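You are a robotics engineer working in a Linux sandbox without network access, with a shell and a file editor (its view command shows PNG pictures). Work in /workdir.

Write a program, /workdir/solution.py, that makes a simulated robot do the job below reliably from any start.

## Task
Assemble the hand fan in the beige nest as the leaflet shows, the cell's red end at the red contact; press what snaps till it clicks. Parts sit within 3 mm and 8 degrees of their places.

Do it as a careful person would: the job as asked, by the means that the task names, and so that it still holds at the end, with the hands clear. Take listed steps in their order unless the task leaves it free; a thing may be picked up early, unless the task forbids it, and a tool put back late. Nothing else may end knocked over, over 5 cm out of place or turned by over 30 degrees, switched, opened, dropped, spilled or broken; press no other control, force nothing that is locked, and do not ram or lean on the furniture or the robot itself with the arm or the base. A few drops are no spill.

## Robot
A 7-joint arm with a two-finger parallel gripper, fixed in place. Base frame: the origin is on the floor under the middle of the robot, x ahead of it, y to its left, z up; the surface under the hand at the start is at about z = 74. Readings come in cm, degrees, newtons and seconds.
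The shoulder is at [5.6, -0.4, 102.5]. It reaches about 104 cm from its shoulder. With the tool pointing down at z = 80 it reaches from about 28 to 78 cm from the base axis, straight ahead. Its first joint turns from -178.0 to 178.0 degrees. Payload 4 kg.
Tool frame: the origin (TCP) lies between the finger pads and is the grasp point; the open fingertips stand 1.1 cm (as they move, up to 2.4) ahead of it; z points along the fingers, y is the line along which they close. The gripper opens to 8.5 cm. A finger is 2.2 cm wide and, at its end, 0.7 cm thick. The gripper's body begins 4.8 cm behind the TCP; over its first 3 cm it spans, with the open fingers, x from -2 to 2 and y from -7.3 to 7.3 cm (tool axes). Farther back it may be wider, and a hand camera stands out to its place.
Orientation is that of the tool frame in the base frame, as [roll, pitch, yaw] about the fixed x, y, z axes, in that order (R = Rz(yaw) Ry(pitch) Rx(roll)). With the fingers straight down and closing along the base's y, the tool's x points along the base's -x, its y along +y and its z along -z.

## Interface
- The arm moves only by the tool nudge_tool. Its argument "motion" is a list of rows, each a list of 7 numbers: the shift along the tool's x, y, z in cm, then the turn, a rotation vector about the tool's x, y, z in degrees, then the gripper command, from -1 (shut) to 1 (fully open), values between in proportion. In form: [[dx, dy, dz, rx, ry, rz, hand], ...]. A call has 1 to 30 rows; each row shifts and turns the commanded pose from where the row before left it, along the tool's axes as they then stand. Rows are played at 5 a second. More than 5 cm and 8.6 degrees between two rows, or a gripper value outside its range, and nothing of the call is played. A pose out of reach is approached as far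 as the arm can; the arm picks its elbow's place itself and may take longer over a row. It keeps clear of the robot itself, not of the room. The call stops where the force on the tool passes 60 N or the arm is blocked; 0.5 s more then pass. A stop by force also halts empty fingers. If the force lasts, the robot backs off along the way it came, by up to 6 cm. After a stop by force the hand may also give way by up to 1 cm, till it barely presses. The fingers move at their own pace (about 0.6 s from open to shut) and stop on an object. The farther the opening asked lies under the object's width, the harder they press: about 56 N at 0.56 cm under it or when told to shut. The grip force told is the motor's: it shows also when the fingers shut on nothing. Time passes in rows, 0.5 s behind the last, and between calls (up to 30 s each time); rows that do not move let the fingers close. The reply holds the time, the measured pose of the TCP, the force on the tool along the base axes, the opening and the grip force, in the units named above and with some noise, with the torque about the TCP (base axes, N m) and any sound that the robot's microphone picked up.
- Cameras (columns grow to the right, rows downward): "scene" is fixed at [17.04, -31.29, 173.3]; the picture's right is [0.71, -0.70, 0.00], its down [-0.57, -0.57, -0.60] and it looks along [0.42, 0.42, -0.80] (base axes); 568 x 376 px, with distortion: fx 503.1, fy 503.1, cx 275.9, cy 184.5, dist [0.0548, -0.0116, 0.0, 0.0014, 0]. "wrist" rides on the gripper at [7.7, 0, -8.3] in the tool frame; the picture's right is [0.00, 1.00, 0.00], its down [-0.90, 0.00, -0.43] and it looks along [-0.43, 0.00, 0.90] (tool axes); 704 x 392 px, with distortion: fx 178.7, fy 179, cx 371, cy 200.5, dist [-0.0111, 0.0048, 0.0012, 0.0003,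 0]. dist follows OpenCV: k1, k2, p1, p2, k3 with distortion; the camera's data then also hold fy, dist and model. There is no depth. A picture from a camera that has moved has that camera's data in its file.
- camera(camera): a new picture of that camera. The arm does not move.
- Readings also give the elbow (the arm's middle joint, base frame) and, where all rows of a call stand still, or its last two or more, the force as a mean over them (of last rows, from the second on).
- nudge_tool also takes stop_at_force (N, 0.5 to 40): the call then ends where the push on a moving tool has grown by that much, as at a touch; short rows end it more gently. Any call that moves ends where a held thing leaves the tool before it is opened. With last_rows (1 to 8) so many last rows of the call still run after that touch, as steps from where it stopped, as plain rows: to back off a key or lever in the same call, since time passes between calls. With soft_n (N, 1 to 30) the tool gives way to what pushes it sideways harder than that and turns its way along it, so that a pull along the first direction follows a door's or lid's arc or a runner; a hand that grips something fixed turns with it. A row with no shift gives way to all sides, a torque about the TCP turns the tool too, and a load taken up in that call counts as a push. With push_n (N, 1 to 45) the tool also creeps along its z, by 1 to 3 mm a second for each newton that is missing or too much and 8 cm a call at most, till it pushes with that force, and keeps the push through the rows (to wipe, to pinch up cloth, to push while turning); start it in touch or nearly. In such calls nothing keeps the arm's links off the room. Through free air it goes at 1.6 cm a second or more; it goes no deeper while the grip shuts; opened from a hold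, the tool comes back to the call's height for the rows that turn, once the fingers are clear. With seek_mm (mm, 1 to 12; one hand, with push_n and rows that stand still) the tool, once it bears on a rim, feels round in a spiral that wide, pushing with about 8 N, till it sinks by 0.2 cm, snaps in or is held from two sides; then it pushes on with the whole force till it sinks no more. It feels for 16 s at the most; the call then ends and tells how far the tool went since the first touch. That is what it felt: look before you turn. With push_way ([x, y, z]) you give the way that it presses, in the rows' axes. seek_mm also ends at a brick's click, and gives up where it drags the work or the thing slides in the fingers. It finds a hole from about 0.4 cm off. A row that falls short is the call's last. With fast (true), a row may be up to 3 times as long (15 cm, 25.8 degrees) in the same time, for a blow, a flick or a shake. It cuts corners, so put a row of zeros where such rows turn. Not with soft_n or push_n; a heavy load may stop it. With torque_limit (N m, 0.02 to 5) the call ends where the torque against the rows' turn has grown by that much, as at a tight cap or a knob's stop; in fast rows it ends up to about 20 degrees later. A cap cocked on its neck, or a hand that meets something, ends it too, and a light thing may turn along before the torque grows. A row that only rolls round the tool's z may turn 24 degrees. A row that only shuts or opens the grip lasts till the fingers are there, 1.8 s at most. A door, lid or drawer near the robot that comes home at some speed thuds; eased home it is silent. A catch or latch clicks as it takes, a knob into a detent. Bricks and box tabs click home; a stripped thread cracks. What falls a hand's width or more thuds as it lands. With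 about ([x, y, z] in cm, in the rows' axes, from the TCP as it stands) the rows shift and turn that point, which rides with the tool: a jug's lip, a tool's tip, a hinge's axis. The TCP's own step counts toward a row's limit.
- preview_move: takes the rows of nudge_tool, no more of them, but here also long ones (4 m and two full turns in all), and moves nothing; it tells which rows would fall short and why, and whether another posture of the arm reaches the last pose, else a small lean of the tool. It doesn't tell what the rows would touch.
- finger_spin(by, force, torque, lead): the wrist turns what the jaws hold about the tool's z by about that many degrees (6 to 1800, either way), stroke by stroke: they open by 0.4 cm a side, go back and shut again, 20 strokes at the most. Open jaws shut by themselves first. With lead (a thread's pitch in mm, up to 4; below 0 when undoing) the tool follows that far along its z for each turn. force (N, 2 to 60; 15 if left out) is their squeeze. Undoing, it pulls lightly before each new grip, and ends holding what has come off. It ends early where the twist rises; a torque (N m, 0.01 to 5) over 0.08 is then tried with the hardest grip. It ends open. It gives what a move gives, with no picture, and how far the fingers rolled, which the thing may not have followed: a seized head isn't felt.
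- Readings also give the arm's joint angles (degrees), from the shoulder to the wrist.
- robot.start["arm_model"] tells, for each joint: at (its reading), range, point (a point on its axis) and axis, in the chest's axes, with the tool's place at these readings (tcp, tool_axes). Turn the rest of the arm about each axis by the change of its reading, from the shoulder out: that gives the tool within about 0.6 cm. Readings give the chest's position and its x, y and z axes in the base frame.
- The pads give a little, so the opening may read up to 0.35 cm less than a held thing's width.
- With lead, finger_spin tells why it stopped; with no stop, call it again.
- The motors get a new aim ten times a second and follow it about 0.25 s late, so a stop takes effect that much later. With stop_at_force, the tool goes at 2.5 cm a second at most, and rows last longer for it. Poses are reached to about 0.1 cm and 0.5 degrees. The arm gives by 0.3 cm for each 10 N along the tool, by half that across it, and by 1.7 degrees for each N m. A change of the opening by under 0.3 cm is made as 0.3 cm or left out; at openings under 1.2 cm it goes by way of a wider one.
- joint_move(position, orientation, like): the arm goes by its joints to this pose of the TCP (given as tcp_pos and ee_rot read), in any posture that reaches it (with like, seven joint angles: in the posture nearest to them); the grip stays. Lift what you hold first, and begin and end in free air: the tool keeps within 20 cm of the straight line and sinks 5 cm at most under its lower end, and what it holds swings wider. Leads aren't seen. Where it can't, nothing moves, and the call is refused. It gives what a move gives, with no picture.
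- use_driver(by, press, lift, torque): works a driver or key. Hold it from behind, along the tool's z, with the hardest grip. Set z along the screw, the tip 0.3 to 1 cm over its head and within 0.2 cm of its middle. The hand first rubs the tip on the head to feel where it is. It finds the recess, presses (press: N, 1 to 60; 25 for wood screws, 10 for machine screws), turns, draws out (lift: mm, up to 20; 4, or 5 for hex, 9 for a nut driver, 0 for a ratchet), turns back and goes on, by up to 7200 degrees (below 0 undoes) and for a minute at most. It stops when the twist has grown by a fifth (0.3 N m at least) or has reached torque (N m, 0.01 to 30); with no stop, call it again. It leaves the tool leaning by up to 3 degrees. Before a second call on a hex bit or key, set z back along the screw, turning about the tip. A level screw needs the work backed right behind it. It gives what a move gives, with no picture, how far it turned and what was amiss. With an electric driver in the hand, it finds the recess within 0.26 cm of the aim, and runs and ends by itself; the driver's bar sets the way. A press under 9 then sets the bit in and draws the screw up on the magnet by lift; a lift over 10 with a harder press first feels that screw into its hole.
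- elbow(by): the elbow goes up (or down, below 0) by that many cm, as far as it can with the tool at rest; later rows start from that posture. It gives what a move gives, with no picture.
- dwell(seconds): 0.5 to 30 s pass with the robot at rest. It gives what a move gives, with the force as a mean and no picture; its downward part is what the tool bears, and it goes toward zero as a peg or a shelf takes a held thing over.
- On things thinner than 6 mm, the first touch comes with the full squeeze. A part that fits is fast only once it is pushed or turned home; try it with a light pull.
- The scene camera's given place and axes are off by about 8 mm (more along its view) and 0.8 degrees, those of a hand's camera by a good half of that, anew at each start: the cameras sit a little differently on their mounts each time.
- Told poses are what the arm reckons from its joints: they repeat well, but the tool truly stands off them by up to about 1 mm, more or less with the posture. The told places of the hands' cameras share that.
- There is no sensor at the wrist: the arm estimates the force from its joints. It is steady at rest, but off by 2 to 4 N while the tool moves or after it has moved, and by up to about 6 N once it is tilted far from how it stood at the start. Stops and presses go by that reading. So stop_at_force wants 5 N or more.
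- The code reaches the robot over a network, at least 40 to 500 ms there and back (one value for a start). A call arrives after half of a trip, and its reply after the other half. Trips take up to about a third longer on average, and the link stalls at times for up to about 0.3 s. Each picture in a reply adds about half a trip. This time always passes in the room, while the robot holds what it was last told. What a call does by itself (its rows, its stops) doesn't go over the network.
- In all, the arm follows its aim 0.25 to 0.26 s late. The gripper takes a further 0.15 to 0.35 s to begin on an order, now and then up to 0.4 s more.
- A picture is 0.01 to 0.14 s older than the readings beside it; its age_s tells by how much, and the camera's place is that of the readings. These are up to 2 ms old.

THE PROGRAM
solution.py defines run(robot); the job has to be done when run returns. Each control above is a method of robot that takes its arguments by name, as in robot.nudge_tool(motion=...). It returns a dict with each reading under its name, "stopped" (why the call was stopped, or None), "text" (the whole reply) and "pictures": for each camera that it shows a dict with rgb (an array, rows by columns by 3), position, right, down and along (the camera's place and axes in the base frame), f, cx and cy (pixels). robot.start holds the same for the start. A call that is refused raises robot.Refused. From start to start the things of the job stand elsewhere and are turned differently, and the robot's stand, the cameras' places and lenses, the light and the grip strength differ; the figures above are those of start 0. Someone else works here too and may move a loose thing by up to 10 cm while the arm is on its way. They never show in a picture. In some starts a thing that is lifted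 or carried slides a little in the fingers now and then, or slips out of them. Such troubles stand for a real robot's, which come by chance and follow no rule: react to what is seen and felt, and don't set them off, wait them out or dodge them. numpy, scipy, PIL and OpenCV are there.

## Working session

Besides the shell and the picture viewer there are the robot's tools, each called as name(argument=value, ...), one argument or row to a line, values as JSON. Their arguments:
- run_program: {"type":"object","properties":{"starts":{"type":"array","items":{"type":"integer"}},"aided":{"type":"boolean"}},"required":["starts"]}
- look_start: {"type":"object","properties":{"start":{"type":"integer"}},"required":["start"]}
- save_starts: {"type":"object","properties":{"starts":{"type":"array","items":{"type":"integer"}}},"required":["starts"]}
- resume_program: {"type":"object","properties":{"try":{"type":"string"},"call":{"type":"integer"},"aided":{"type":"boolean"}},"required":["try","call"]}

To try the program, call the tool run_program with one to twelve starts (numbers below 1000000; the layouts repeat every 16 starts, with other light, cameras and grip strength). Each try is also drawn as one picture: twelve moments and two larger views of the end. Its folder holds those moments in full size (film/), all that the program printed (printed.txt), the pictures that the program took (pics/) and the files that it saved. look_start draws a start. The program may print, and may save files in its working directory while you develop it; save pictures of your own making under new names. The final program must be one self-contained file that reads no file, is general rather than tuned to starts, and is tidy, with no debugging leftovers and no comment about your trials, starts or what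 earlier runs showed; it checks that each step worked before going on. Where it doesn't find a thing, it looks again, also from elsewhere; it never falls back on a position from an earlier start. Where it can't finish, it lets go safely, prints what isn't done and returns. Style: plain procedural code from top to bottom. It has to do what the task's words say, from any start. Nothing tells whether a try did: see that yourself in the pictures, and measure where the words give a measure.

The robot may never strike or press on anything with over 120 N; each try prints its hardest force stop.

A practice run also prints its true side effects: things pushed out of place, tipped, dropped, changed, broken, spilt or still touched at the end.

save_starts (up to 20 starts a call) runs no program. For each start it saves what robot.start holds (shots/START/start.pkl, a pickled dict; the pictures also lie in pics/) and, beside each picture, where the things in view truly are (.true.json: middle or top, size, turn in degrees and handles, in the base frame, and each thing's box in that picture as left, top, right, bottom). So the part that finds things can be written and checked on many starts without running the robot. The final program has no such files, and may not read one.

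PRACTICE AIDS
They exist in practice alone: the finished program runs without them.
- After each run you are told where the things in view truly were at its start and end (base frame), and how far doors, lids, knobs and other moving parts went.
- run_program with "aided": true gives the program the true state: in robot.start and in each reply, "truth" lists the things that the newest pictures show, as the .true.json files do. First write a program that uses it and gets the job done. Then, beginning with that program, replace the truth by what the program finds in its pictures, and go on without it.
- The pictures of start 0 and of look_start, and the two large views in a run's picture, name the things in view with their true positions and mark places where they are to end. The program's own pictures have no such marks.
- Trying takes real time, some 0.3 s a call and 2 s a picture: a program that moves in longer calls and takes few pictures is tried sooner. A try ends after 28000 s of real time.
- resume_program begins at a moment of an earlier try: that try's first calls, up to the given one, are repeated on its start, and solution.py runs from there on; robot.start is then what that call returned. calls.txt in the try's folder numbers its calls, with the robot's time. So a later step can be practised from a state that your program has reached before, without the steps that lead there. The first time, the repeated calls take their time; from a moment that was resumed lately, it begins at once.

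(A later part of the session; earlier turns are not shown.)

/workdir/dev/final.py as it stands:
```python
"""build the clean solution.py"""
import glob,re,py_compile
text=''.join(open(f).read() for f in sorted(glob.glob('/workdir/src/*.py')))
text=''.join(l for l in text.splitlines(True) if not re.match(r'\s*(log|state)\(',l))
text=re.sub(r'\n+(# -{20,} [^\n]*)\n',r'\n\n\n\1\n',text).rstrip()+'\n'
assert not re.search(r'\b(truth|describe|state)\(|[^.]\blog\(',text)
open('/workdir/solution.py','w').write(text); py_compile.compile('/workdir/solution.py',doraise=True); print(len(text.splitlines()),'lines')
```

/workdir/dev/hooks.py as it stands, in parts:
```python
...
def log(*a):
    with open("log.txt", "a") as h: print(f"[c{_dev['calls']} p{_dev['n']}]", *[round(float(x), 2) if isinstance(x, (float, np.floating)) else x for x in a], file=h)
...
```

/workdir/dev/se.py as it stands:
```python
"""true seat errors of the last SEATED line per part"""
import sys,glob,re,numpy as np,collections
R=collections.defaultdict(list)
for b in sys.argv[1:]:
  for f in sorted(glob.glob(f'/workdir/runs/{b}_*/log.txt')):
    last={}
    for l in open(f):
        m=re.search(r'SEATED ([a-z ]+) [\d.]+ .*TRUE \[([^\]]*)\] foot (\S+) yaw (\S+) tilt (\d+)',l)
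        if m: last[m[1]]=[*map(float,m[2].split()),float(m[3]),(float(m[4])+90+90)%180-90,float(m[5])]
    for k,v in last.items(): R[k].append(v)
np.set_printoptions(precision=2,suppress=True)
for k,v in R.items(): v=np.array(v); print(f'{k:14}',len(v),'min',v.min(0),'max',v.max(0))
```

run_program(
  starts=[154,155,156,157,158,159,160,161,162,163,164,165],
  aided=true,
)

```text
start 154: the program ran to its end; ended at 974 s after 526 calls; force stops 0; side effects: none; picture: runs/046_start154/film.png
truly, at the start (base frame, cm): fan housing middle [43.4, 28.6, 75.5], turned 84.0 degrees; circuit board middle [70.1, -34.7, 74.9], turned 172.0 degrees; red contact middle [71.8, -12.2, 74.9], turned -45.0 degrees; black contact middle [62.7, -11.5, 74.9], turned -148.0 degrees; battery cell middle [59.2, -41.9, 74.9], turned 95.0 degrees; charging port middle [40.4, -20.5, 75.0], turned 41.0 degrees; fan motor middle [63.3, -30.6, 75.2], turned 73.0 degrees; small rotor middle [56.0, 13.4, 74.8], turned -80.0 degrees; front grille middle [87.7, 15.6, 75.0], turned -82.0 degrees; centre cap middle [71.0, 16.4, 74.6], turned -31.0 degrees; long cover middle [43.1, -38.1, 74.8], turned -67.0 degrees; speed knob middle [68.5, -28.2, 74.7], turned -115.0 degrees; power key middle [67.6, -3.1, 74.6], turned 12.0 degrees; leaflet middle [85.2, -13.3, 87.3], turned -93.0 degrees
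truly, at the end (base frame, cm): fan housing middle [53.8, -9.1, 76.7], turned -90.0 degrees; small rotor middle [53.8, -1.9, 77.8], turned -14.0 degrees; front grille middle [53.8, -2.1, 78.9], turned 25.0 degrees; centre cap middle [53.8, -2.1, 79.6], turned 44.0 degrees; long cover middle [53.8, -14.1, 77.1], turned -90.0 degrees; speed knob middle [53.7, -8.3, 77.9], turned -168.0 degrees; power key middle [53.7, -10.0, 77.7], turned 172.0 degrees; leaflet middle [85.2, -13.3, 87.3], turned -93.0 degrees
The fan is assembled.

start 155: the program ran to its end; ended at 685 s after 406 calls; force stops 0; side effects: none; picture: runs/046_start155/film.png
truly, at the start (base frame, cm): fan housing middle [55.6, 47.5, 75.5], turned 76.0 degrees; circuit board middle [70.0, -11.5, 74.9], turned -177.0 degrees; red contact middle [73.7, 10.2, 74.9], turned -7.0 degrees; black contact middle [69.2, 3.5, 74.9], turned -32.0 degrees; battery cell middle [45.9, 3.5, 74.9], turned -78.0 degrees; charging port middle [53.0, -9.4, 75.0], turned 77.0 degrees; fan motor middle [66.7, 52.1, 75.2], turned -11.0 degrees; small rotor middle [70.4, 39.8, 74.8], turned -76.0 degrees; front grille middle [80.2, 58.8, 75.0], turned 28.0 degrees; centre cap middle [43.8, 18.0, 74.6], turned 143.0 degrees; long cover middle [56.5, -2.5, 74.8], turned 6.0 degrees; speed knob middle [78.6, 1.3, 74.7], turned -65.0 degrees; power key middle [73.5, -5.1, 74.6], turned -48.0 degrees
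truly, at the end (base frame, cm): fan housing middle [58.8, 15.9, 76.7], turned -90.0 degrees; small rotor middle [58.8, 23.1, 77.8], turned -17.0 degrees; front grille middle [58.7, 22.9, 78.9], turned 79.0 degrees; centre cap middle [58.7, 22.9, 79.6], turned -153.0 degrees; long cover middle [58.8, 10.9, 77.1], turned -90.0 degrees; speed knob middle [58.7, 16.7, 77.9], turned -166.0 degrees; power key middle [58.7, 15.0, 77.7], turned -173.0 degrees; leaflet middle [91.5, 23.0, 87.3], turned -90.0 degrees
The fan is assembled.

start 156: the program ran to its end; ended at 847 s after 430 calls; force stops 0; side effects: none; picture: runs/046_start156/film.png
truly, at the start (base frame, cm): fan housing middle [39.6, 32.4, 75.5], turned 35.0 degrees; circuit board middle [61.9, -6.2, 74.9], turned -178.0 degrees; red contact middle [66.6, -2.2, 74.9], turned -48.0 degrees; black contact middle [70.4, -1.7, 74.9], turned -121.0 degrees; battery cell middle [64.5, -14.4, 74.9], turned 91.0 degrees; charging port middle [80.0, -27.7, 75.0], turned -74.0 degrees; fan motor middle [64.0, 3.8, 75.2], turned -31.0 degrees; small rotor middle [64.3, 30.7, 74.8], turned -76.0 degrees; front grille middle [66.5, 47.2, 75.0], turned -121.0 degrees; centre cap middle [71.2, 14.6, 74.6], turned 11.0 degrees; long cover middle [40.9, -10.2, 74.8], turned 139.0 degrees; speed knob middle [50.7, -7.9, 74.7], turned -22.0 degrees; power key middle [61.9, 13.4, 74.6], turned 131.0 degrees
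truly, at the end (base frame, cm): fan housing middle [53.8, 10.8, 76.7], turned -90.0 degrees; small rotor middle [53.9, 18.0, 77.8], turned -12.0 degrees; front grille middle [53.8, 17.8, 78.9], turned -71.0 degrees; centre cap middle [53.8, 17.8, 79.6], turned 89.0 degrees; long cover middle [53.8, 5.8, 77.1], turned -90.0 degrees; speed knob middle [53.8, 11.5, 77.9], turned 76.0 degrees; power key middle [53.8, 9.8, 77.7], turned 172.0 degrees; leaflet middle [86.7, 11.0, 87.3], turned -90.0 degrees
The fan is assembled.

start 157: the program ran to its end; ended at 936 s after 518 calls; force stops 0; side effects: none; picture: runs/046_start157/film.png
truly, at the start (base frame, cm): fan housing middle [42.9, 27.8, 75.5], turned -72.0 degrees; circuit board middle [62.5, -51.6, 74.9], turned 157.0 degrees; red contact middle [77.1, -9.9, 74.9], turned -28.0 degrees; black contact middle [69.0, -14.7, 74.9], turned 103.0 degrees; battery cell middle [65.0, -28.9, 74.9], turned 120.0 degrees; charging port middle [74.1, -26.7, 75.0], turned -84.0 degrees; fan motor middle [67.1, -10.2, 75.2], turned 29.0 degrees; small rotor middle [64.9, 15.8, 74.8], turned 143.0 degrees; front grille middle [72.5, 41.3, 75.0], turned -142.0 degrees; centre cap middle [73.6, -20.6, 74.6], turned -57.0 degrees; long cover middle [47.1, -20.9, 74.8], turned -88.0 degrees; speed knob middle [45.4, -10.3, 74.7], turned 90.0 degrees; power key middle [57.7, -43.9, 74.6], turned 42.0 degrees
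truly, at the end (base frame, cm): fan housing middle [58.8, -4.1, 76.7], turned -90.0 degrees; small rotor middle [58.9, 2.8, 77.8], turned -142.0 degrees; front grille middle [58.8, 2.9, 78.9], turned -82.0 degrees; centre cap middle [58.8, 2.9, 79.6], turned 49.0 degrees; long cover middle [58.8, -9.2, 77.1], turned -90.0 degrees; speed knob middle [58.8, -3.4, 77.9], turned 90.0 degrees; power key middle [58.8, -5.1, 77.7], turned 141.0 degrees; leaflet middle [91.7, -5.4, 87.3], turned -90.0 degrees
The fan is assembled.

start 158: the program ran to its end; ended at 886 s after 501 calls; force stops 0; side effects: none; picture: runs/046_start158/film.png
truly, at the start (base frame, cm): fan housing middle [42.2, 42.1, 75.5], turned 143.0 degrees; circuit board middle [73.7, -2.9, 74.9], turned -170.0 degrees; red contact middle [71.0, 4.0, 74.9], turned 40.0 degrees; black contact middle [74.6, 8.2, 74.9], turned 101.0 degrees; battery cell middle [64.5, -10.2, 74.9], turned -79.0 degrees; charging port middle [44.3, -21.4, 75.0], turned 97.0 degrees; fan motor middle [42.8, 26.8, 75.2], turned 11.0 degrees; small rotor middle [62.5, 36.3, 74.8], turned -179.0 degrees; front grille middle [80.2, 43.7, 75.0], turned -52.0 degrees; centre cap middle [71.1, 14.7, 74.6], turned -174.0 degrees; long cover middle [47.1, 1.2, 74.8], turned -85.0 degrees; speed knob middle [68.9, -16.1, 74.7], turned 98.0 degrees; power key middle [57.7, -27.1, 74.6], turned -165.0 degrees
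truly, at the end (base frame, cm): fan housing middle [58.8, 11.0, 76.7], turned -90.0 degrees; small rotor middle [58.8, 17.9, 77.8], turned -121.0 degrees; front grille middle [58.7, 18.0, 78.9], turned 9.0 degrees; centre cap middle [58.7, 18.0, 79.6], turned -96.0 degrees; long cover middle [58.8, 5.9, 77.1], turned -90.0 degrees; speed knob middle [58.8, 11.7, 77.9], turned -165.0 degrees; power key middle [58.8, 10.0, 77.7], turned 88.0 degrees; leaflet middle [91.7, 11.0, 87.3], turned -90.0 degrees
The fan is assembled.

start 159: the program ran to its end; ended at 806 s after 483 calls; force stops 0; side effects: none; picture: runs/046_start159/film.png
truly, at the start (base frame, cm): fan housing middle [40.5, 30.9, 75.5], turned -126.0 degrees; circuit board middle [65.8, 9.6, 74.9], turned 102.0 degrees; red contact middle [61.9, -5.6, 74.9], turned -144.0 degrees; black contact middle [61.4, -18.1, 74.9], turned -94.0 degrees; battery cell middle [40.9, -15.7, 74.9], turned 132.0 degrees; charging port middle [63.9, 2.1, 75.0], turned 165.0 degrees; fan motor middle [78.3, 43.5, 75.2], turned -93.0 degrees; small rotor middle [68.2, 18.8, 74.8], turned 25.0 degrees; front grille middle [68.8, 35.4, 75.0], turned -83.0 degrees; centre cap middle [43.4, -3.2, 74.6], turned -61.0 degrees; long cover middle [63.0, -44.7, 74.8], turned 6.0 degrees; speed knob middle [55.8, -29.5, 74.7], turned 45.0 degrees; power key middle [55.8, -23.9, 74.6], turned -139.0 degrees
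truly, at the end (base frame, cm): fan housing middle [53.8, 0.8, 76.7], turned -90.0 degrees; small rotor middle [53.7, 7.8, 77.8], turned 132.0 degrees; front grille middle [53.8, 7.8, 78.9], turned -19.0 degrees; centre cap middle [53.8, 7.8, 79.6], turned 34.0 degrees; long cover middle [53.8, -4.2, 77.1], turned -90.0 degrees; speed knob middle [53.8, 1.5, 77.9], turned 173.0 degrees; power key middle [53.8, -0.2, 77.7], turned 140.0 degrees; leaflet middle [86.7, 1.0, 87.3], turned -90.0 degrees
The fan is assembled.

start 160: the program ran to its end; ended at 741 s after 426 calls; force stops 0; side effects: none; picture: runs/046_start160/film.png
truly, at the start (base frame, cm): fan housing middle [54.1, 38.3, 75.5], turned 161.0 degrees; circuit board middle [40.1, -7.4, 74.9], turned 159.0 degrees; red contact middle [78.0, 2.2, 74.9], turned -122.0 degrees; black contact middle [72.0, -5.1, 74.9], turned 113.0 degrees; battery cell middle [67.1, -16.3, 74.9], turned -55.0 degrees; charging port middle [73.1, 15.2, 75.0], turned 93.0 degrees; fan motor middle [69.7, -0.1, 75.2], turned 57.0 degrees; small rotor middle [74.6, 23.3, 74.8], turned -70.0 degrees; front grille middle [76.0, 58.2, 75.0], turned -169.0 degrees; centre cap middle [47.1, 14.0, 74.6], turned 163.0 degrees; long cover middle [78.7, -21.4, 74.8], turned -37.0 degrees; speed knob middle [77.9, 6.6, 74.7], turned 117.0 degrees; power key middle [55.5, 1.0, 74.6], turned -135.0 degrees
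truly, at the end (base frame, cm): fan housing middle [58.8, 15.9, 76.7], turned -90.0 degrees; small rotor middle [58.9, 23.0, 77.8], turned 1.0 degrees; front grille middle [58.8, 22.9, 78.9], turned -119.0 degrees; centre cap middle [58.8, 22.9, 79.6], turned -126.0 degrees; long cover middle [58.8, 10.9, 77.1], turned -90.0 degrees; speed knob middle [58.8, 16.6, 77.9], turned 167.0 degrees; power key middle [58.8, 14.9, 77.7], turned 84.0 degrees; leaflet middle [91.7, 16.0, 87.3], turned -90.0 degrees
The fan is assembled.

start 161: the program ran to its end; ended at 755 s after 445 calls; force stops 0; side effects: none; picture: runs/046_start161/film.png
truly, at the start (base frame, cm): fan housing middle [39.1, 23.3, 75.5], turned 139.0 degrees; circuit board middle [74.0, -29.0, 74.9], turned 167.0 degrees; red contact middle [72.0, -8.3, 74.9], turned 37.0 degrees; black contact middle [68.5, -22.5, 74.9], turned 112.0 degrees; battery cell middle [69.8, -37.1, 74.9], turned 90.0 degrees; charging port middle [58.6, -40.0, 75.0], turned 50.0 degrees; fan motor middle [69.6, 24.7, 75.2], turned 29.0 degrees; small rotor middle [64.9, 13.2, 74.8], turned 162.0 degrees; front grille middle [81.4, 31.6, 75.0], turned -56.0 degrees; centre cap middle [64.0, -28.8, 74.6], turned -139.0 degrees; long cover middle [43.3, -30.9, 74.8], turned 114.0 degrees; speed knob middle [49.6, -48.4, 74.7], turned 92.0 degrees; power key middle [55.2, -22.6, 74.6], turned -118.0 degrees; leaflet middle [86.5, -2.7, 87.3], turned -90.0 degrees
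truly, at the end (base frame, cm): fan housing middle [53.8, -4.0, 76.7], turned -90.0 degrees; small rotor middle [53.9, 2.9, 77.8], turned -122.0 degrees; front grille middle [53.8, 3.0, 78.9], turned 12.0 degrees; centre cap middle [53.8, 3.0, 79.6], turned -22.0 degrees; long cover middle [53.8, -9.1, 77.1], turned -90.0 degrees; speed knob middle [53.8, -3.3, 77.9], turned -167.0 degrees; power key middle [53.8, -5.0, 77.7], turned 142.0 degrees; leaflet middle [86.5, -2.7, 87.3], turned -90.0 degrees
The fan is assembled.

start 162: the program ran to its end; ended at 698 s after 411 calls; force stops 0; side effects: none; picture: runs/046_start162/film.png
truly, at the start (base frame, cm): fan housing middle [48.5, 37.8, 75.5], turned -129.0 degrees; circuit board middle [66.4, -41.6, 74.9], turned -132.0 degrees; red contact middle [71.1, 2.4, 74.9], turned -5.0 degrees; black contact middle [56.9, -14.6, 74.9], turned -35.0 degrees; battery cell middle [64.8, -15.2, 74.9], turned 119.0 degrees; charging port middle [62.2, -35.1, 75.0], turned 147.0 degrees; fan motor middle [66.5, 5.8, 75.2], turned -58.0 degrees; small rotor middle [69.4, 21.7, 74.8], turned -102.0 degrees; front grille middle [82.0, 37.2, 75.0], turned -52.0 degrees; centre cap middle [56.5, 21.2, 74.6], turned 45.0 degrees; long cover middle [47.8, -29.2, 74.8], turned -80.0 degrees; speed knob middle [71.6, -1.8, 74.7], turned -159.0 degrees; power key middle [58.6, -45.7, 74.6], turned -75.0 degrees
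truly, at the end (base frame, cm): fan housing middle [53.8, 0.8, 76.7], turned -90.0 degrees; small rotor middle [53.8, 7.9, 77.8], turned -31.0 degrees; front grille middle [53.8, 7.8, 78.9], turned 13.0 degrees; centre cap middle [53.8, 7.8, 79.6], turned 112.0 degrees; long cover middle [53.8, -4.2, 77.1], turned -90.0 degrees; speed knob middle [53.8, 1.5, 77.9], turned 167.0 degrees; power key middle [53.8, -0.2, 77.7], turned 171.0 degrees; leaflet middle [87.1, 0.5, 87.3], turned -90.0 degrees
The fan is assembled.

start 163: the program ran to its end; ended at 752 s after 386 calls; force stops 0; side effects: none; picture: runs/046_start163/film.png
truly, at the start (base frame, cm): fan housing middle [49.4, 53.2, 75.5], turned 63.0 degrees; circuit board middle [69.0, 12.5, 74.9], turned 2.0 degrees; red contact middle [56.0, -5.4, 74.9], turned 7.0 degrees; black contact middle [67.5, 2.3, 74.9], turned 72.0 degrees; battery cell middle [51.5, -18.3, 74.9], turned -139.0 degrees; charging port middle [57.9, -24.9, 75.0], turned 66.0 degrees; fan motor middle [44.1, 20.2, 75.2], turned -38.0 degrees; small rotor middle [62.4, 29.4, 74.8], turned -32.0 degrees; front grille middle [71.1, 55.3, 75.0], turned 48.0 degrees; centre cap middle [65.6, -2.7, 74.6], turned -173.0 degrees; long cover middle [70.2, -20.8, 74.8], turned 102.0 degrees; speed knob middle [63.9, -32.1, 74.7], turned 1.0 degrees; power key middle [45.9, -17.7, 74.6], turned 29.0 degrees
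truly, at the end (base frame, cm): fan housing middle [53.7, 10.9, 76.7], turned -90.0 degrees; small rotor middle [53.7, 18.0, 77.8], turned 32.0 degrees; front grille middle [53.7, 17.9, 78.9], turned 99.0 degrees; centre cap middle [53.7, 17.9, 79.6], turned -81.0 degrees; long cover middle [53.7, 5.8, 77.1], turned -90.0 degrees; speed knob middle [53.8, 11.7, 77.9], turned -167.0 degrees; power key middle [53.7, 10.0, 77.7], turned 83.0 degrees; leaflet middle [86.7, 11.7, 87.3], turned -89.0 degrees
The fan is assembled.

start 164: the program ran to its end; ended at 809 s after 463 calls; force stops 0; side effects: none; picture: runs/046_start164/film.png
truly, at the start (base frame, cm): fan housing middle [40.6, 25.6, 75.5], turned 6.0 degrees; circuit board middle [51.6, -34.1, 74.9], turned -124.0 degrees; red contact middle [63.3, 2.1, 74.9], turned -29.0 degrees; black contact middle [65.8, -6.6, 74.9], turned 48.0 degrees; battery cell middle [74.4, -34.0, 74.9], turned -143.0 degrees; charging port middle [58.3, -11.4, 75.0], turned 159.0 degrees; fan motor middle [66.0, 39.6, 75.2], turned 60.0 degrees; small rotor middle [66.2, 30.1, 74.8], turned 97.0 degrees; front grille middle [77.1, 52.1, 75.0], turned -19.0 degrees; centre cap middle [66.5, 12.1, 74.6], turned -82.0 degrees; long cover middle [53.6, -17.9, 74.8], turned 0.0 degrees; speed knob middle [43.0, -8.5, 74.7], turned 93.0 degrees; power key middle [45.1, -32.5, 74.6], turned 133.0 degrees
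truly, at the end (base frame, cm): fan housing middle [53.8, 5.9, 76.7], turned -90.0 degrees; small rotor middle [53.7, 12.8, 77.8], turned 161.0 degrees; front grille middle [53.8, 12.9, 78.9], turned 36.0 degrees; centre cap middle [53.8, 12.9, 79.6], turned -2.0 degrees; long cover middle [53.8, 0.9, 77.1], turned -90.0 degrees; speed knob middle [53.8, 6.6, 77.9], turned 78.0 degrees; power key middle [53.8, 4.9, 77.7], turned 81.0 degrees; leaflet middle [85.9, 7.7, 87.3], turned -85.0 degrees
The fan is assembled.

start 165: the program ran to its end; ended at 899 s after 469 calls; force stops 0; side effects: none; picture: runs/046_start165/film.png
truly, at the start (base frame, cm): fan housing middle [64.7, 42.0, 75.5], turned -89.0 degrees; circuit board middle [58.4, -31.8, 74.9], turned 39.0 degrees; red contact middle [71.5, -3.5, 74.9], turned -59.0 degrees; black contact middle [72.6, -16.0, 74.9], turned 1.0 degrees; battery cell middle [63.9, -10.4, 74.9], turned -165.0 degrees; charging port middle [81.8, -17.0, 75.0], turned -49.0 degrees; fan motor middle [49.6, 10.1, 75.2], turned -80.0 degrees; small rotor middle [49.5, 39.7, 74.8], turned 156.0 degrees; front grille middle [81.1, 49.1, 75.0], turned 129.0 degrees; centre cap middle [73.9, 23.7, 74.6], turned 69.0 degrees; long cover middle [51.6, -13.3, 74.8], turned 70.0 degrees; speed knob middle [43.6, -21.7, 74.7], turned -15.0 degrees; power key middle [45.8, 1.3, 74.6], turned -88.0 degrees
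truly, at the end (base frame, cm): fan housing middle [58.8, 10.9, 76.7], turned -90.0 degrees; small rotor middle [58.9, 17.8, 77.8], turned -155.0 degrees; front grille middle [58.8, 17.9, 78.9], turned -174.0 degrees; centre cap middle [58.8, 17.9, 79.6], turned 138.0 degrees; long cover middle [58.8, 5.9, 77.1], turned -90.0 degrees; speed knob middle [58.8, 11.6, 77.9], turned 102.0 degrees; power key middle [58.8, 9.9, 77.7], turned 61.0 degrees; leaflet middle [91.8, 8.3, 87.3], turned -92.0 degrees
The fan is assembled.
```

```bash
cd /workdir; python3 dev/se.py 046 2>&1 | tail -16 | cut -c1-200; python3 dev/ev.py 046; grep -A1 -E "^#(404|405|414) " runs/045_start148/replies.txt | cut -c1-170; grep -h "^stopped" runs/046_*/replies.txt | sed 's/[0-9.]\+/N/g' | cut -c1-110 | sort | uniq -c
```

```text
housing        12 min [ 6.78 -0.17  0.    0.    0.  ] max [7.22 0.11 0.   0.   0.  ]
motor          12 min [ -0.21  -0.12  -0.   -82.     0.  ] max [ 0.25  0.19 -0.   87.    0.  ]
rotor          12 min [ -0.3   -0.17  -0.   -89.     0.  ] max [ 0.22  0.19 -0.   78.    0.  ]
board          12 min [-0.18 -0.2  -0.   -1.    0.  ] max [ 0.19  0.16 -0.    1.    0.  ]
port           12 min [-0.14 -0.19 -0.   -2.    0.  ] max [ 0.21  0.2  -0.    1.    0.  ]
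black contact  12 min [-0.24 -0.19 -0.   -1.    0.  ] max [ 0.11  0.16 -0.    1.    0.  ]
red contact    12 min [-0.16 -0.24 -0.    0.    0.  ] max [ 0.17  0.09 -0.    0.    0.  ]
cell           12 min [-0.19 -0.21 -0.   -1.    0.  ] max [ 0.15  0.14 -0.    0.    0.  ]
cover          12 min [-0.12 -0.14  0.    0.    0.  ] max [0.16 0.06 0.   0.   0.  ]
key            12 min [ -0.2   -0.15   0.   -83.     0.  ] max [ 0.15  0.15  0.   82.    0.  ]
knob           12 min [ -0.26  -0.14   0.   -78.     0.  ] max [ 0.16  0.09  0.   84.    0.  ]
grille         12 min [ -0.19  -0.27   0.   -84.     0.  ] max [ 0.19  0.07  0.   71.    0.  ]
cap            12 min [ -0.21  -0.25  -0.   -63.     0.  ] max [ 0.18  0.07 -0.   88.    0.  ]
12 | runs | runs | inserts | nudged | press | press low | press high | slips | empty grip | rescue | drag | scan | FAILED
housing            12     15      3      0      0      0      2      0      0      0      0      0
motor              12     12      0     12      0      0      2      2      0      0      0      0
rotor              12     12      0     12      0      0      2      1      1      0      0      0
board              12     12      0     12      0      0      0      0      0      0      0      0
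port               12     15      0     15      3      0      3      1     11      0      1      0
black contact      12     12      0     12      0      0      0      0      0      0      0      0
red contact        12     12      0     12      0      0      1      0      0      0      0      0
cell               12     12      0     12      0      0      0      0      0      0      0      0
cover              12     12      0     12      0      0      0      0      0      0      0      0
key                12     12      0     12      0      0      2      0      0      0      0      0
knob               12     12      0     12      0      0      0      0      0      0      0      0
grille             12     12      0     12      0      0      0      0      0      0      0      0
cap                12     12      0     12      0      0      0      0      0      0      0      0
#404 nudge_tool {'motion': 14}
time_s: 820.1
--
#405 nudge_tool {'motion': 5, 'stop_at_force': 8}
time_s: 821.7
--
#414 nudge_tool {'motion': 5, 'stop_at_force': 8}
time_s: 844.9
    340 stopped in row N: the force on the tool changed by as much as was asked; the commanded pose now lies on the ro
     12 stopped in row N: the held thing left the tool; the commanded pose is now the measured one
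```

```bash
cd /workdir && python3 dev/final.py && cp solution.py dev/solution_046.py && diff dev/solution_042.py solution.py | grep '^[<>]' | cut -c1-170; grep -nE "open\(|pickle|truth|trial|start ?[0-9]" solution.py
```

```text
1875 lines
> ROLLING = ("cell", "key", "knob")
<     """Go through the targets in free air; tells whether the tool arrived."""
<     reply = play(route(targets))
>     """Go through the targets in free air, gently with a part that could roll away; tells whether the tool arrived."""
>     reply = play(route(targets, 1.5 if now["held"] and now["held"]["name"] in ROLLING else 4.5))
> def bore_darkness(name, picture, place, end):
>     """How much darker than all around it the darkest pit in a rod's end is."""
>     face = place @ pose((0, 0, PARTS[name]["shape"]["edges"][:, 2].max() * (end > 0)))
>     steps = np.linspace(-0.3, 0.3, 13)
>     points = np.array(mesh(steps, steps))[:, None] + np.vstack([(0, 0), ring(0.33, 12)])
>     light = sample(picture["image"][..., 0], project(picture, apply(face, points @ np.eye(3)[:2])), cv2.INTER_CUBIC) + 5
>     return np.max(1 - light[:, 0] / np.percentile(light[:, 1:], 15, axis=1))
> 
> 
<     """How sure a found pose is, the pose, and the way the part rests if it lies plainly on the table."""
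>     """How sure a found pose is, the pose, and the way the part rests if it lies plainly on the table.
> 
>     A rod that stands on one end is upright if no bore shows in its top."""
<     level = fit(shape, levelled(name, place), pictures, (0.3, 0.3, 0, 0, 0, 5), (3, 2, 1.5, 1.2), [(solids, UPRIGHT)])[0]
>     level = levelled(name, place)
>     if not standing(rest) and abs(place[2, 2]) > 0.95:
>         upright = flat(*middle_of(name, place)[:2], TABLE, 0)
>         if max(bore_darkness(name, picture, upright, 1) for picture in pictures) < 0.12:
>             level, rest = upright, UPRIGHT
>     level = fit(shape, level, pictures, (0.3, 0.3, 0, 0, 0, 5), (3, 2, 1.5, 1.2), [(solids, UPRIGHT)])[0]
<     tilt = abs(np.diff(np.degrees(np.arccos(np.clip((level[2, 2], place[2, 2]), -1, 1))))[0])
>     slopes = np.clip((level[2, 2], place[2, 2]), -1, 1)
>     tilt = np.ptp(np.degrees(np.arccos(np.abs(slopes) if len(PARTS[name]["rests"]) > 1 else slopes)))
<     """Look for a part where it was last, then all over the table; tells whether it was found."""
>     """Look for a part where it was last, then, a few times at most, all over the table; tells whether it was found."""
>         now["searches"] += 1
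>         if now["searches"] > 4:
>             return False
< def bore_darkness(name, picture, place, end):
<     """How much darker than all around it the darkest pit in a rod's end is."""
<     face = place @ pose((0, 0, PARTS[name]["shape"]["edges"][:, 2].max() * (end > 0)))
<     steps = np.linspace(-0.3, 0.3, 13)
<     points = np.array(mesh(steps, steps))[:, None] + np.vstack([(0, 0), ring(0.33, 12)])
<     light = sample(picture["image"][..., 0], project(picture, apply(face, points @ np.eye(3)[:2])), cv2.INTER_CUBIC) + 5
<     return np.max(1 - light[:, 0] / np.percentile(light[:, 1:], 15, axis=1))
< 
< 
<     """Lower the held part into its seat and let go; if it does not go in, lay it down to be looked at afresh."""
>     """Lower the held part till it is deep enough or clicks, and let go; if it does not go in, lay it down to be looked at afresh."""
<         if now["held"] and now["tool"][2, 3] > limit:
>         if now["held"] and now["tool"][2, 3] > limit and not now["clicked"]:
<         if now["tool"][2, 3] < limit:
>         if now["tool"][2, 3] < limit or now["clicked"]:
<     now.update(missed=[], attempts=0, carried=False)
>     now.update(missed=[], attempts=0, searches=0, carried=False)
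```

```bash
cd /workdir && for d in runs/046_*; do n=$(sed -n '/===== port/,/===== black/p' $d/log.txt | wc -l); if [ $n -gt 16 ]; then echo "$d $n"; sed -n '/===== port/,/===== black/p' $d/log.txt | grep -vE "look for|lay at|laid|take " | cut -c1-150 | head -48; fi; done
```

```text
runs/046_start154 46
[c150 p39] ===== port
[c152 p40] seen port (True, 0.88, array([ 40.393, -20.587,  75.01 ]), array([ 0.031, -0.059,  0.   ])) TRUE [40.4, -20.5] foot 74.0 yaw 41.0 tilt 0
[c156 p41] gripped 1.6 31.6 0.92 [-0.08   0.004] [-0.099  0.03   3.27 ] [0.  0.  0.1]
[c158 p42]   held 0.71 [-0.015 -0.033] -0.15 err [ 0.08 -0.04  1.92] TRUE [-0.14  0.05] foot 1.9 yaw 90.0 tilt 0
[c160 p42]     touch [ 0.01 -0.01  0.5 ] F [-1.2, 0.8, 0.3] w 1.6 
[c167 p42] pressed -0.41 -0.5 10 [0.5, 0.0, 10.8] False -0.0
[c180 p48] look near port 0.65 True at [18.2 -0.   1.1] tilt 122 TRUE d 0.7 tilt 57
[c180 p48] rescue {'cost': 162.03, 'width': 1.62, 'opening': 2.82, 'left': 90.0, 'room': 0.42}
[c184 p49] gripped 1.6 39.3 0.91 [0.043 0.037] [0.871 0.01  2.302] [ 0.1 -0.  -0. ]
[c186 p50] !! comes free 0.65 0.71
[c203 p57] look near port 1.03 True at [25.9 -2.6 -0.6] tilt 88 TRUE d 0.2 tilt 90
[c203 p57] rescue {'cost': 40.01, 'width': 1.62, 'opening': 2.82, 'left': 0.0, 'room': 1.26}
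[c207 p58] gripped 1.6 33.2 0.85 [-0.001  0.036] [-0.738  0.026  3.136] [-0.3 -0.  -0. ]
[c208 p58]       !! stopped in row 11: the held thing left the tool; the commanded pose is now the measured one
[c220 p64] look near port 1.0 True at [24.3 -5.3 -0.4] tilt 88 TRUE d 0.1 tilt 90
[c220 p64] rescue {'cost': 10.7, 'width': 1.02, 'opening': 2.22, 'left': 0.0, 'room': 1.26}
[c224 p65] gripped 0.99 38.6 0.35 [-0.002  0.009] [-0.685  0.041  3.1  ] [-0.   0.2 -0. ]
[c236 p66] !! unwind [-78.4, 90.0, -117.5, 97.4, -93.5, -117.4, 175.2] [ 38.957 -32.361  87.01 ]
[c237 p66] !! unwound [-51.6, 61.0, -93.2, 68.6, -116.3, -102.6, 139.4]
[c239 p67] seen port (False, 0.42, array([ 46.051, -29.389,  75.01 ]), array([0., 0., 0.])) TRUE [45.4, -28.3] foot 74.0 yaw -115.0 tilt 90
[c242 p67] !! unwind [-56.6, 19.7, -46.8, 111.4, -135.5, -23.5, 90.1] [ 56.307 -18.431  99.91 ]
[c244 p67] !! unwound [-25.4, 33.4, -9.7, 69.3, 5.5, 77.7, -3.9]
[c256 p73] look near port 1.13 True at [26.2 -8.4 -0.7] tilt 88 TRUE d 0.2 tilt 90
[c256 p73] rescue {'cost': 38.32, 'width': 1.62, 'opening': 2.82, 'left': 2.0, 'room': 0.93}
[c260 p74] gripped 1.6 38.7 0.86 [ 0.009 -0.005] [ 0.15  -0.012  3.309] [-1.3  0.1  0. ]
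[c267 p76] seen port (True, 0.91, array([ 46.089, -29.425,  75.01 ]), array([ 0.038, -0.035,  0.   ])) TRUE [46.1, -29.3] foot 74.0 yaw 172.0 tilt 0
[c271 p77] gripped 1.6 39.1 0.83 [-0.075  0.044] [-0.077  0.017  3.322] [ 0.   0.  -0.4]
[c273 p78]   held 0.71 [-0.005 -0.021] -0.33 err [-0.03 -0.06  1.84] TRUE [-0.24 -0.05] foot 1.8 yaw -90.0 tilt 0
[c275 p78]     touch [ 0.   -0.15  0.48] F [-0.2, -1.0, -1.5] w 1.6 
[c282 p78] pressed 0.0 -0.02 10 [-2.7, -0.7, 10.2] False -0.0
[c285 p79] SEATED port 0.84 0 [ 0.082 -0.034] 0.54 housing [-0.034 -0.041] -0.06 TRUE [-0.14 -0.05] foot -0.0 yaw -89.0 tilt 0
[c285 p79] ===== black contact
runs/046_start158 29
[c161 p44] ===== port
[c164 p45] seen port (True, 0.84, array([ 44.254, -21.518,  75.01 ]), array([-0.038,  0.01 ,  0.   ])) TRUE [44.3, -21.4] foot 74.0 yaw 97.0 tilt 0
[c168 p46] gripped 1.6 29.9 0.87 [-0.038  0.004] [ 0.005 -0.008  3.26 ] [0.  0.  0.1]
[c169 p46]       !! stopped in row 14: the held thing left the tool; the commanded pose is now the measured one
[c181 p52] look near port 1.08 True at [27.8 -8.6 -0.7] tilt 89 TRUE d 0.1 tilt 90
[c181 p52] rescue {'cost': 157.39, 'width': 1.62, 'opening': 2.82, 'left': 90.0, 'room': 1.39}
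[c185 p53] gripped 1.08 0.1 0.22 [-0.03  0.  ] [ 0.927 -0.013  2.004] [0. 0. 0.]
[c199 p59] look near port 1.08 True at [ 24.6 -18.1  -0.6] tilt 91 TRUE d 0.1 tilt 90
[c199 p59] rescue {'cost': 157.39, 'width': 1.62, 'opening': 2.82, 'left': 90.0, 'room': 1.76}
[c204 p60] gripped 1.6 29.9 0.83 [0.082 0.033] [-0.967 -0.009  1.975] [-0.1 -0.   0. ]
[c221 p67] look near port 1.08 True at [ 28.2 -16.5  -0.7] tilt 89 TRUE d 0.1 tilt 90
[c221 p67] rescue {'cost': 40.5, 'width': 1.62, 'opening': 2.82, 'left': 0.0, 'room': 1.49}
[c225 p68] gripped 1.6 29.5 0.68 [-0.042  0.01 ] [-0.85  -0.028  3.173] [-0.2  0.  -0. ]
[c233 p70] seen port (True, 0.77, array([ 42.109, -10.555,  75.01 ]), array([-0.019, -0.081,  0.   ])) TRUE [42.2, -10.4] foot 74.0 yaw 43.0 tilt 0
[c237 p71] gripped 1.6 29.5 0.76 [-0.11  -0.033] [-0.094  0.019  3.306] [0. 0. 0.]
[c239 p72]   held 0.7 [-0.012 -0.032] 0.04 err [ 0.02 -0.    1.88] TRUE [-0.28  0.1 ] foot 1.9 yaw 90.0 tilt 0
[c241 p72]     touch [ 0.04 -0.03  0.5 ] F [-0.1, 0.2, 0.2] w 1.6 
[c248 p72] pressed 0.03 0.0 10 [-1.0, 1.3, 11.0] False -0.0
[c251 p73] SEATED port 0.79 0 [0.053 0.021] -0.47 housing [ 0.059 -0.055] 0.26 TRUE [-0.08  0.2 ] foot -0.0 yaw 90.0 tilt 0
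[c251 p73] ===== black contact
runs/046_start161 19
[c130 p36] ===== port
[c132 p37] seen port (True, 0.9, array([ 58.492, -39.85 ,  75.01 ]), array([0.009, 0.073, 0.   ])) TRUE [58.6, -40.0] foot 74.0 yaw 50.0 tilt 0
[c136 p38] gripped 1.6 34.5 0.69 [-0.09  -0.035] [-0.156 -0.034  3.313] [ 0.  0. -0.]
[c137 p38]       !! stopped in row 9: the held thing left the tool; the commanded pose is now the measured one
[c149 p44] look near port 0.93 True at [19.1  8.9 -0.6] tilt 89 TRUE d 0.2 tilt 90
[c149 p44] rescue {'cost': 87.16, 'width': 1.62, 'opening': 2.07, 'left': 10.0, 'room': 0.15}
[c153 p45] gripped 1.6 35.8 0.69 [-0.001 -0.045] [-0.851 -0.01   2.865] [ 0.4 -0.   0. ]
[c171 p52] look near port 1.06 False at [19.9 11.6 -0.2] tilt 0 TRUE d 0.2 tilt 0
[c176 p53] gripped 1.6 36.1 0.55 [-0.114 -0.064] [-0.027 -0.005  3.252] [ 0.   0.  -0.1]
[c178 p54]   held 0.71 [0.069 0.002] 0.02 err [-0.15 -0.05  1.86] TRUE [-0.01  0.07] foot 1.9 yaw 90.0 tilt 0
[c180 p54]     touch [-0.01 -0.03  0.52] F [0.4, -1.5, 1.0] w 1.6 
[c187 p54] pressed 0.02 -0.01 10 [-2.7, -0.1, 11.5] False -0.0
[c190 p55] SEATED port 0.85 0 [ 0.124 -0.015] -0.19 housing [0.001 0.042] 0.03 TRUE [0.19 0.07] foot -0.0 yaw 90.0 tilt 0
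[c190 p55] ===== black contact
runs/046_start164 22
[c147 p39] ===== port
[c149 p40] seen port (True, 0.96, array([ 58.366, -11.353,  75.01 ]), array([ 0.023, -0.023,  0.   ])) TRUE [58.3, -11.4] foot 74.0 yaw 159.0 tilt 0
[c153 p41] gripped 1.59 26.5 0.77 [-0.114 -0.033] [-0.08   0.01   3.249] [0. 0. 0.]
[c155 p42]   held 0.86 [-0.004 -0.007] -0.23 err [ 0.07 -0.07  1.95] TRUE [-0.01 -0.13] foot 2.0 yaw -91.0 tilt 0
[c157 p42]     touch [-0.01 -0.06  0.45] F [0.4, -0.5, 0.1] w 1.59 
[c164 p42] pressed 0.05 -0.46 10 [-2.0, 0.7, 9.9] False 0.02
[c177 p48] look near port 0.64 True at [17.7  0.   1.4] tilt 60 TRUE d 0.1 tilt 57
[c177 p48] rescue {'cost': 28.03, 'width': 1.62, 'opening': 2.82, 'left': 0.0, 'room': 0.29}
[c181 p49] gripped 1.63 25.1 0.74 [ 0.039 -0.039] [-1.208 -0.02   2.774] [-0.4  0.   0.3]
[c183 p50] !! comes free 0.63 0.72
[c191 p52] seen port (True, 0.86, array([ 63.371, -12.24 ,  75.01 ]), array([0.061, 0.027, 0.   ])) TRUE [63.3, -12.3] foot 74.0 yaw -135.0 tilt 0
[c195 p53] gripped 1.59 26.9 0.83 [-0.059  0.037] [0.005 0.004 3.174] [ 0.   0.  -0.2]
[c197 p54]   held 0.85 [0.001 0.003] -0.07 err [0.02 0.02 1.91] TRUE [-0.01 -0.03] foot 1.9 yaw -90.0 tilt 0
[c199 p54]     touch [-0.01 -0.11  0.42] F [-0.7, -0.9, -0.1] w 1.59 
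[c206 p54] pressed 0.04 0.01 10 [-3.2, 0.6, 11.0] False 0.02
[c209 p55] SEATED port 0.85 0 [0.114 0.012] 0.19 housing [0.093 0.054] -0.09 TRUE [ 0.09 -0.03] foot -0.0 yaw -90.0 tilt 0
[c209 p55] ===== black contact
runs/046_start165 33
[c132 p36] ===== port
[c134 p37] seen port (True, 0.91, array([ 81.855, -17.087,  75.01 ]), array([-0.037,  0.005,  0.   ])) TRUE [81.8, -17.0] foot 74.0 yaw -49.0 tilt 0
[c138 p38] gripped 0.99 23.8 0.67 [ 0.03 -0.06] [-1.143  0.008  2.94 ] [ 0.  0. -0.]
[c145 p40] seen port (True, 0.93, array([ 65.224, -17.038,  75.01 ]), array([0.025, 0.052, 0.   ])) TRUE [65.1, -16.9] foot 74.0 yaw -106.0 tilt 0
[c150 p41] gripped 1.59 23.9 0.83 [-0.109  0.045] [-0.095 -0.002  3.244] [ 0.   0.  -0.1]
[c154 p42]   held 0.74 [0.026 0.031] -0.07 err [-0.04 -0.01  1.86] TRUE [-0.19 -0.14] foot 1.9 yaw 90.0 tilt 0
[c156 p42]     touch [-0.03  0.02  0.39] F [0.1, 0.9, 1.9] w 1.59 
[c163 p42] pressed -0.37 -0.44 10 [-1.5, 1.3, 10.7] False 0.01
[c176 p48] look near port 0.65 True at [17.7 -0.   1. ] tilt 125 TRUE d 0.5 tilt 55
[c176 p48] rescue {'cost': 171.79, 'width': 1.62, 'opening': 2.82, 'left': 92.0, 'room': 0.32}
[c181 p49] gripped 1.65 23.1 0.44 [0.18 0.01] [0.907 0.032 2.314] [-0.5  0.  -0.4]
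[c183 p50] !! comes free 0.68 0.59
[c200 p57] look near port 0.93 True at [ 24.2 -12.4  -0.7] tilt 85 TRUE d 0.1 tilt 90
[c200 p57] rescue {'cost': 27.39, 'width': 1.62, 'opening': 2.82, 'left': 2.0, 'room': 0.66}
[c204 p58] gripped 1.59 20.5 0.82 [ 0.005 -0.003] [ 0.128 -0.021  3.255] [ 0.2 -0.   0. ]
[c211 p60] seen port (True, 1.0, array([45.758, -8.501, 75.01 ]), array([0.054, 0.024, 0.   ])) TRUE [45.7, -8.4] foot 74.0 yaw -14.0 tilt 0
[c215 p61] gripped 1.59 23.8 0.82 [-0.077 -0.05 ] [-0.024 -0.001  3.289] [ 0.   0.  -0.1]
[c217 p62]   held 0.79 [-0.004  0.041] -0.22 err [0.05 0.02 1.85] TRUE [-0.09 -0.14] foot 1.9 yaw 90.0 tilt 0
[c219 p62]     touch [-0.05 -0.1   0.44] F [0.3, 0.4, 2.3] w 1.59 
[c226 p62] pressed 0.02 0.0 10 [-0.3, 0.8, 10.7] False 0.01
[c229 p63] SEATED port 0.81 0 [0.058 0.028] -0.75 housing [ 0.043 -0.001] -0.15 TRUE [-0.09 -0.14] foot -0.0 yaw 88.0 tilt 0
[c229 p63] ===== black contact
```

```bash
cd /workdir && python3 - <<'E'
import glob,collections,numpy as np
R=collections.defaultdict(list)
for d in sorted(glob.glob('/workdir/runs/0[234]*/log.txt')):
    if d.split('/')[-2]<'022': continue
    part=None;prev=''
    for l in open(d):
        t=l.split('] ',1)[-1].strip()
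        if t.startswith('====='): part=t[6:]
        if t.startswith('pressed') and part in('port','board','black contact','red contact','cell'):
            v=t.split(); R[part].append((float(v[1]),float(v[2]),d.split('/')[-2],prev[:44]))
        prev=t
for p,r in R.items():
    a=np.array([x[:2] for x in r]); print(p,len(r),'first',np.percentile(a[:,0],[5,50,95]).round(2),'end',np.percentile(a[:,1],[5,50,95]).round(2))
    for x in r:
        if abs(x[0])>0.17 or abs(x[1])>0.17: print('    ',*x)
E
grep -n "def port_model" -A14 src/b_parts.py | cut -c1-170
```

```text
board 122 first [0.   0.03 0.05] end [-0.02  0.    0.02]
     -0.16 -0.18 022_start33 touch [-0.03  0.08  0.28] F [1.1, 1.0, 1.0] 
port 126 first [0.   0.03 0.05] end [-0.1   0.    0.02]
     -0.38 -0.43 041_start108 touch [ 0.   -0.02  0.42] F [1.8, 0.7, -0.2]
     -0.35 -0.47 041_start108 touch [ 0.   -0.13  0.41] F [0.0, -0.9, 1.0]
     -0.41 -0.5 046_start154 touch [ 0.01 -0.01  0.5 ] F [-1.2, 0.8, 0.3]
     0.05 -0.46 046_start164 touch [-0.01 -0.06  0.45] F [0.4, -0.5, 0.1]
     -0.37 -0.44 046_start165 touch [-0.03  0.02  0.39] F [0.1, 0.9, 1.9] 
black contact 121 first [-0.02  0.01  0.03] end [-0.03  0.    0.02]
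     -0.18 -0.19 022_start33 touch [-0.   -0.03  0.27] F [2.0, 0.6, 0.5] 
     0.19 0.1 040_start98 touch [ 0.28 -0.04  0.03] F [-3.0, 5.1, 2.9]
red contact 119 first [-0.01  0.01  0.03] end [-0.03  0.    0.02]
     -0.18 -0.18 022_start33 touch [-0.03 -0.01  0.24] F [2.4, 0.8, 0.3] 
cell 114 first [-0.04 -0.01  0.02] end [-0.06 -0.03  0.  ]
     -0.19 -0.2 022_start33 touch [-0.03  0.    0.31] F [1.7, 0.5, 0.4] 
100:def port_model():
101-    items = block(rectangle(1.02, 1.62), 0, 1.41) + block(rectangle(0.26, 0.8), 1.41, 2.02, foot=False)
102-    items += paint_sides("steel", 0.52, 0, *mesh((-0.5, 0.5), (0.35, 1.05))) + paint_sides("steel", 0.14, 0, (0, 1.75))
103-    items += paint_sides("steel", 0.82, 90, (0, 0.35), (0, 1.05)) + paint_foot("steel", *ring(0.25, 4))
104-    return model(items + paint("steel", 1.42, *mesh((-0.27, 0.27), (-0.56, 0.56))) + paint("slot", 2.03, (0, -0.15), (0, 0.15)))
105-
106-
107-def contact_model(colour):
108-    items = block(rectangle(0.71, 2.4), 0, 1.91)
109-    for y in (-0.395, 0.395):
110-        items += line((-0.355, y, 1.91), (0.355, y, 1.91))
111-        items += line((-0.355, y, 0.4), (-0.355, y, 1.91)) + line((0.355, y, 0.4), (0.355, y, 1.91))
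112-    items += line((-0.355, -0.395, 0.4), (-0.355, 0.395, 0.4)) + line((0.355, -0.395, 0.4), (0.355, 0.395, 0.4))
113-    items += paint_sides("steel", 0.36, 0, (0, 0.7), (0, 1.2), (0, 1.7)) + paint_sides(colour, 0.36, 0, (0, 0.17), *mesh((-0.8, 0.8), (0.4, 1.5)))
114-    items += paint_sides(colour, 1.21, 90, (0, 0.5), (0, 1.4)) + paint_foot(colour, (0, -0.8), (0, 0), (0, 0.8))
```

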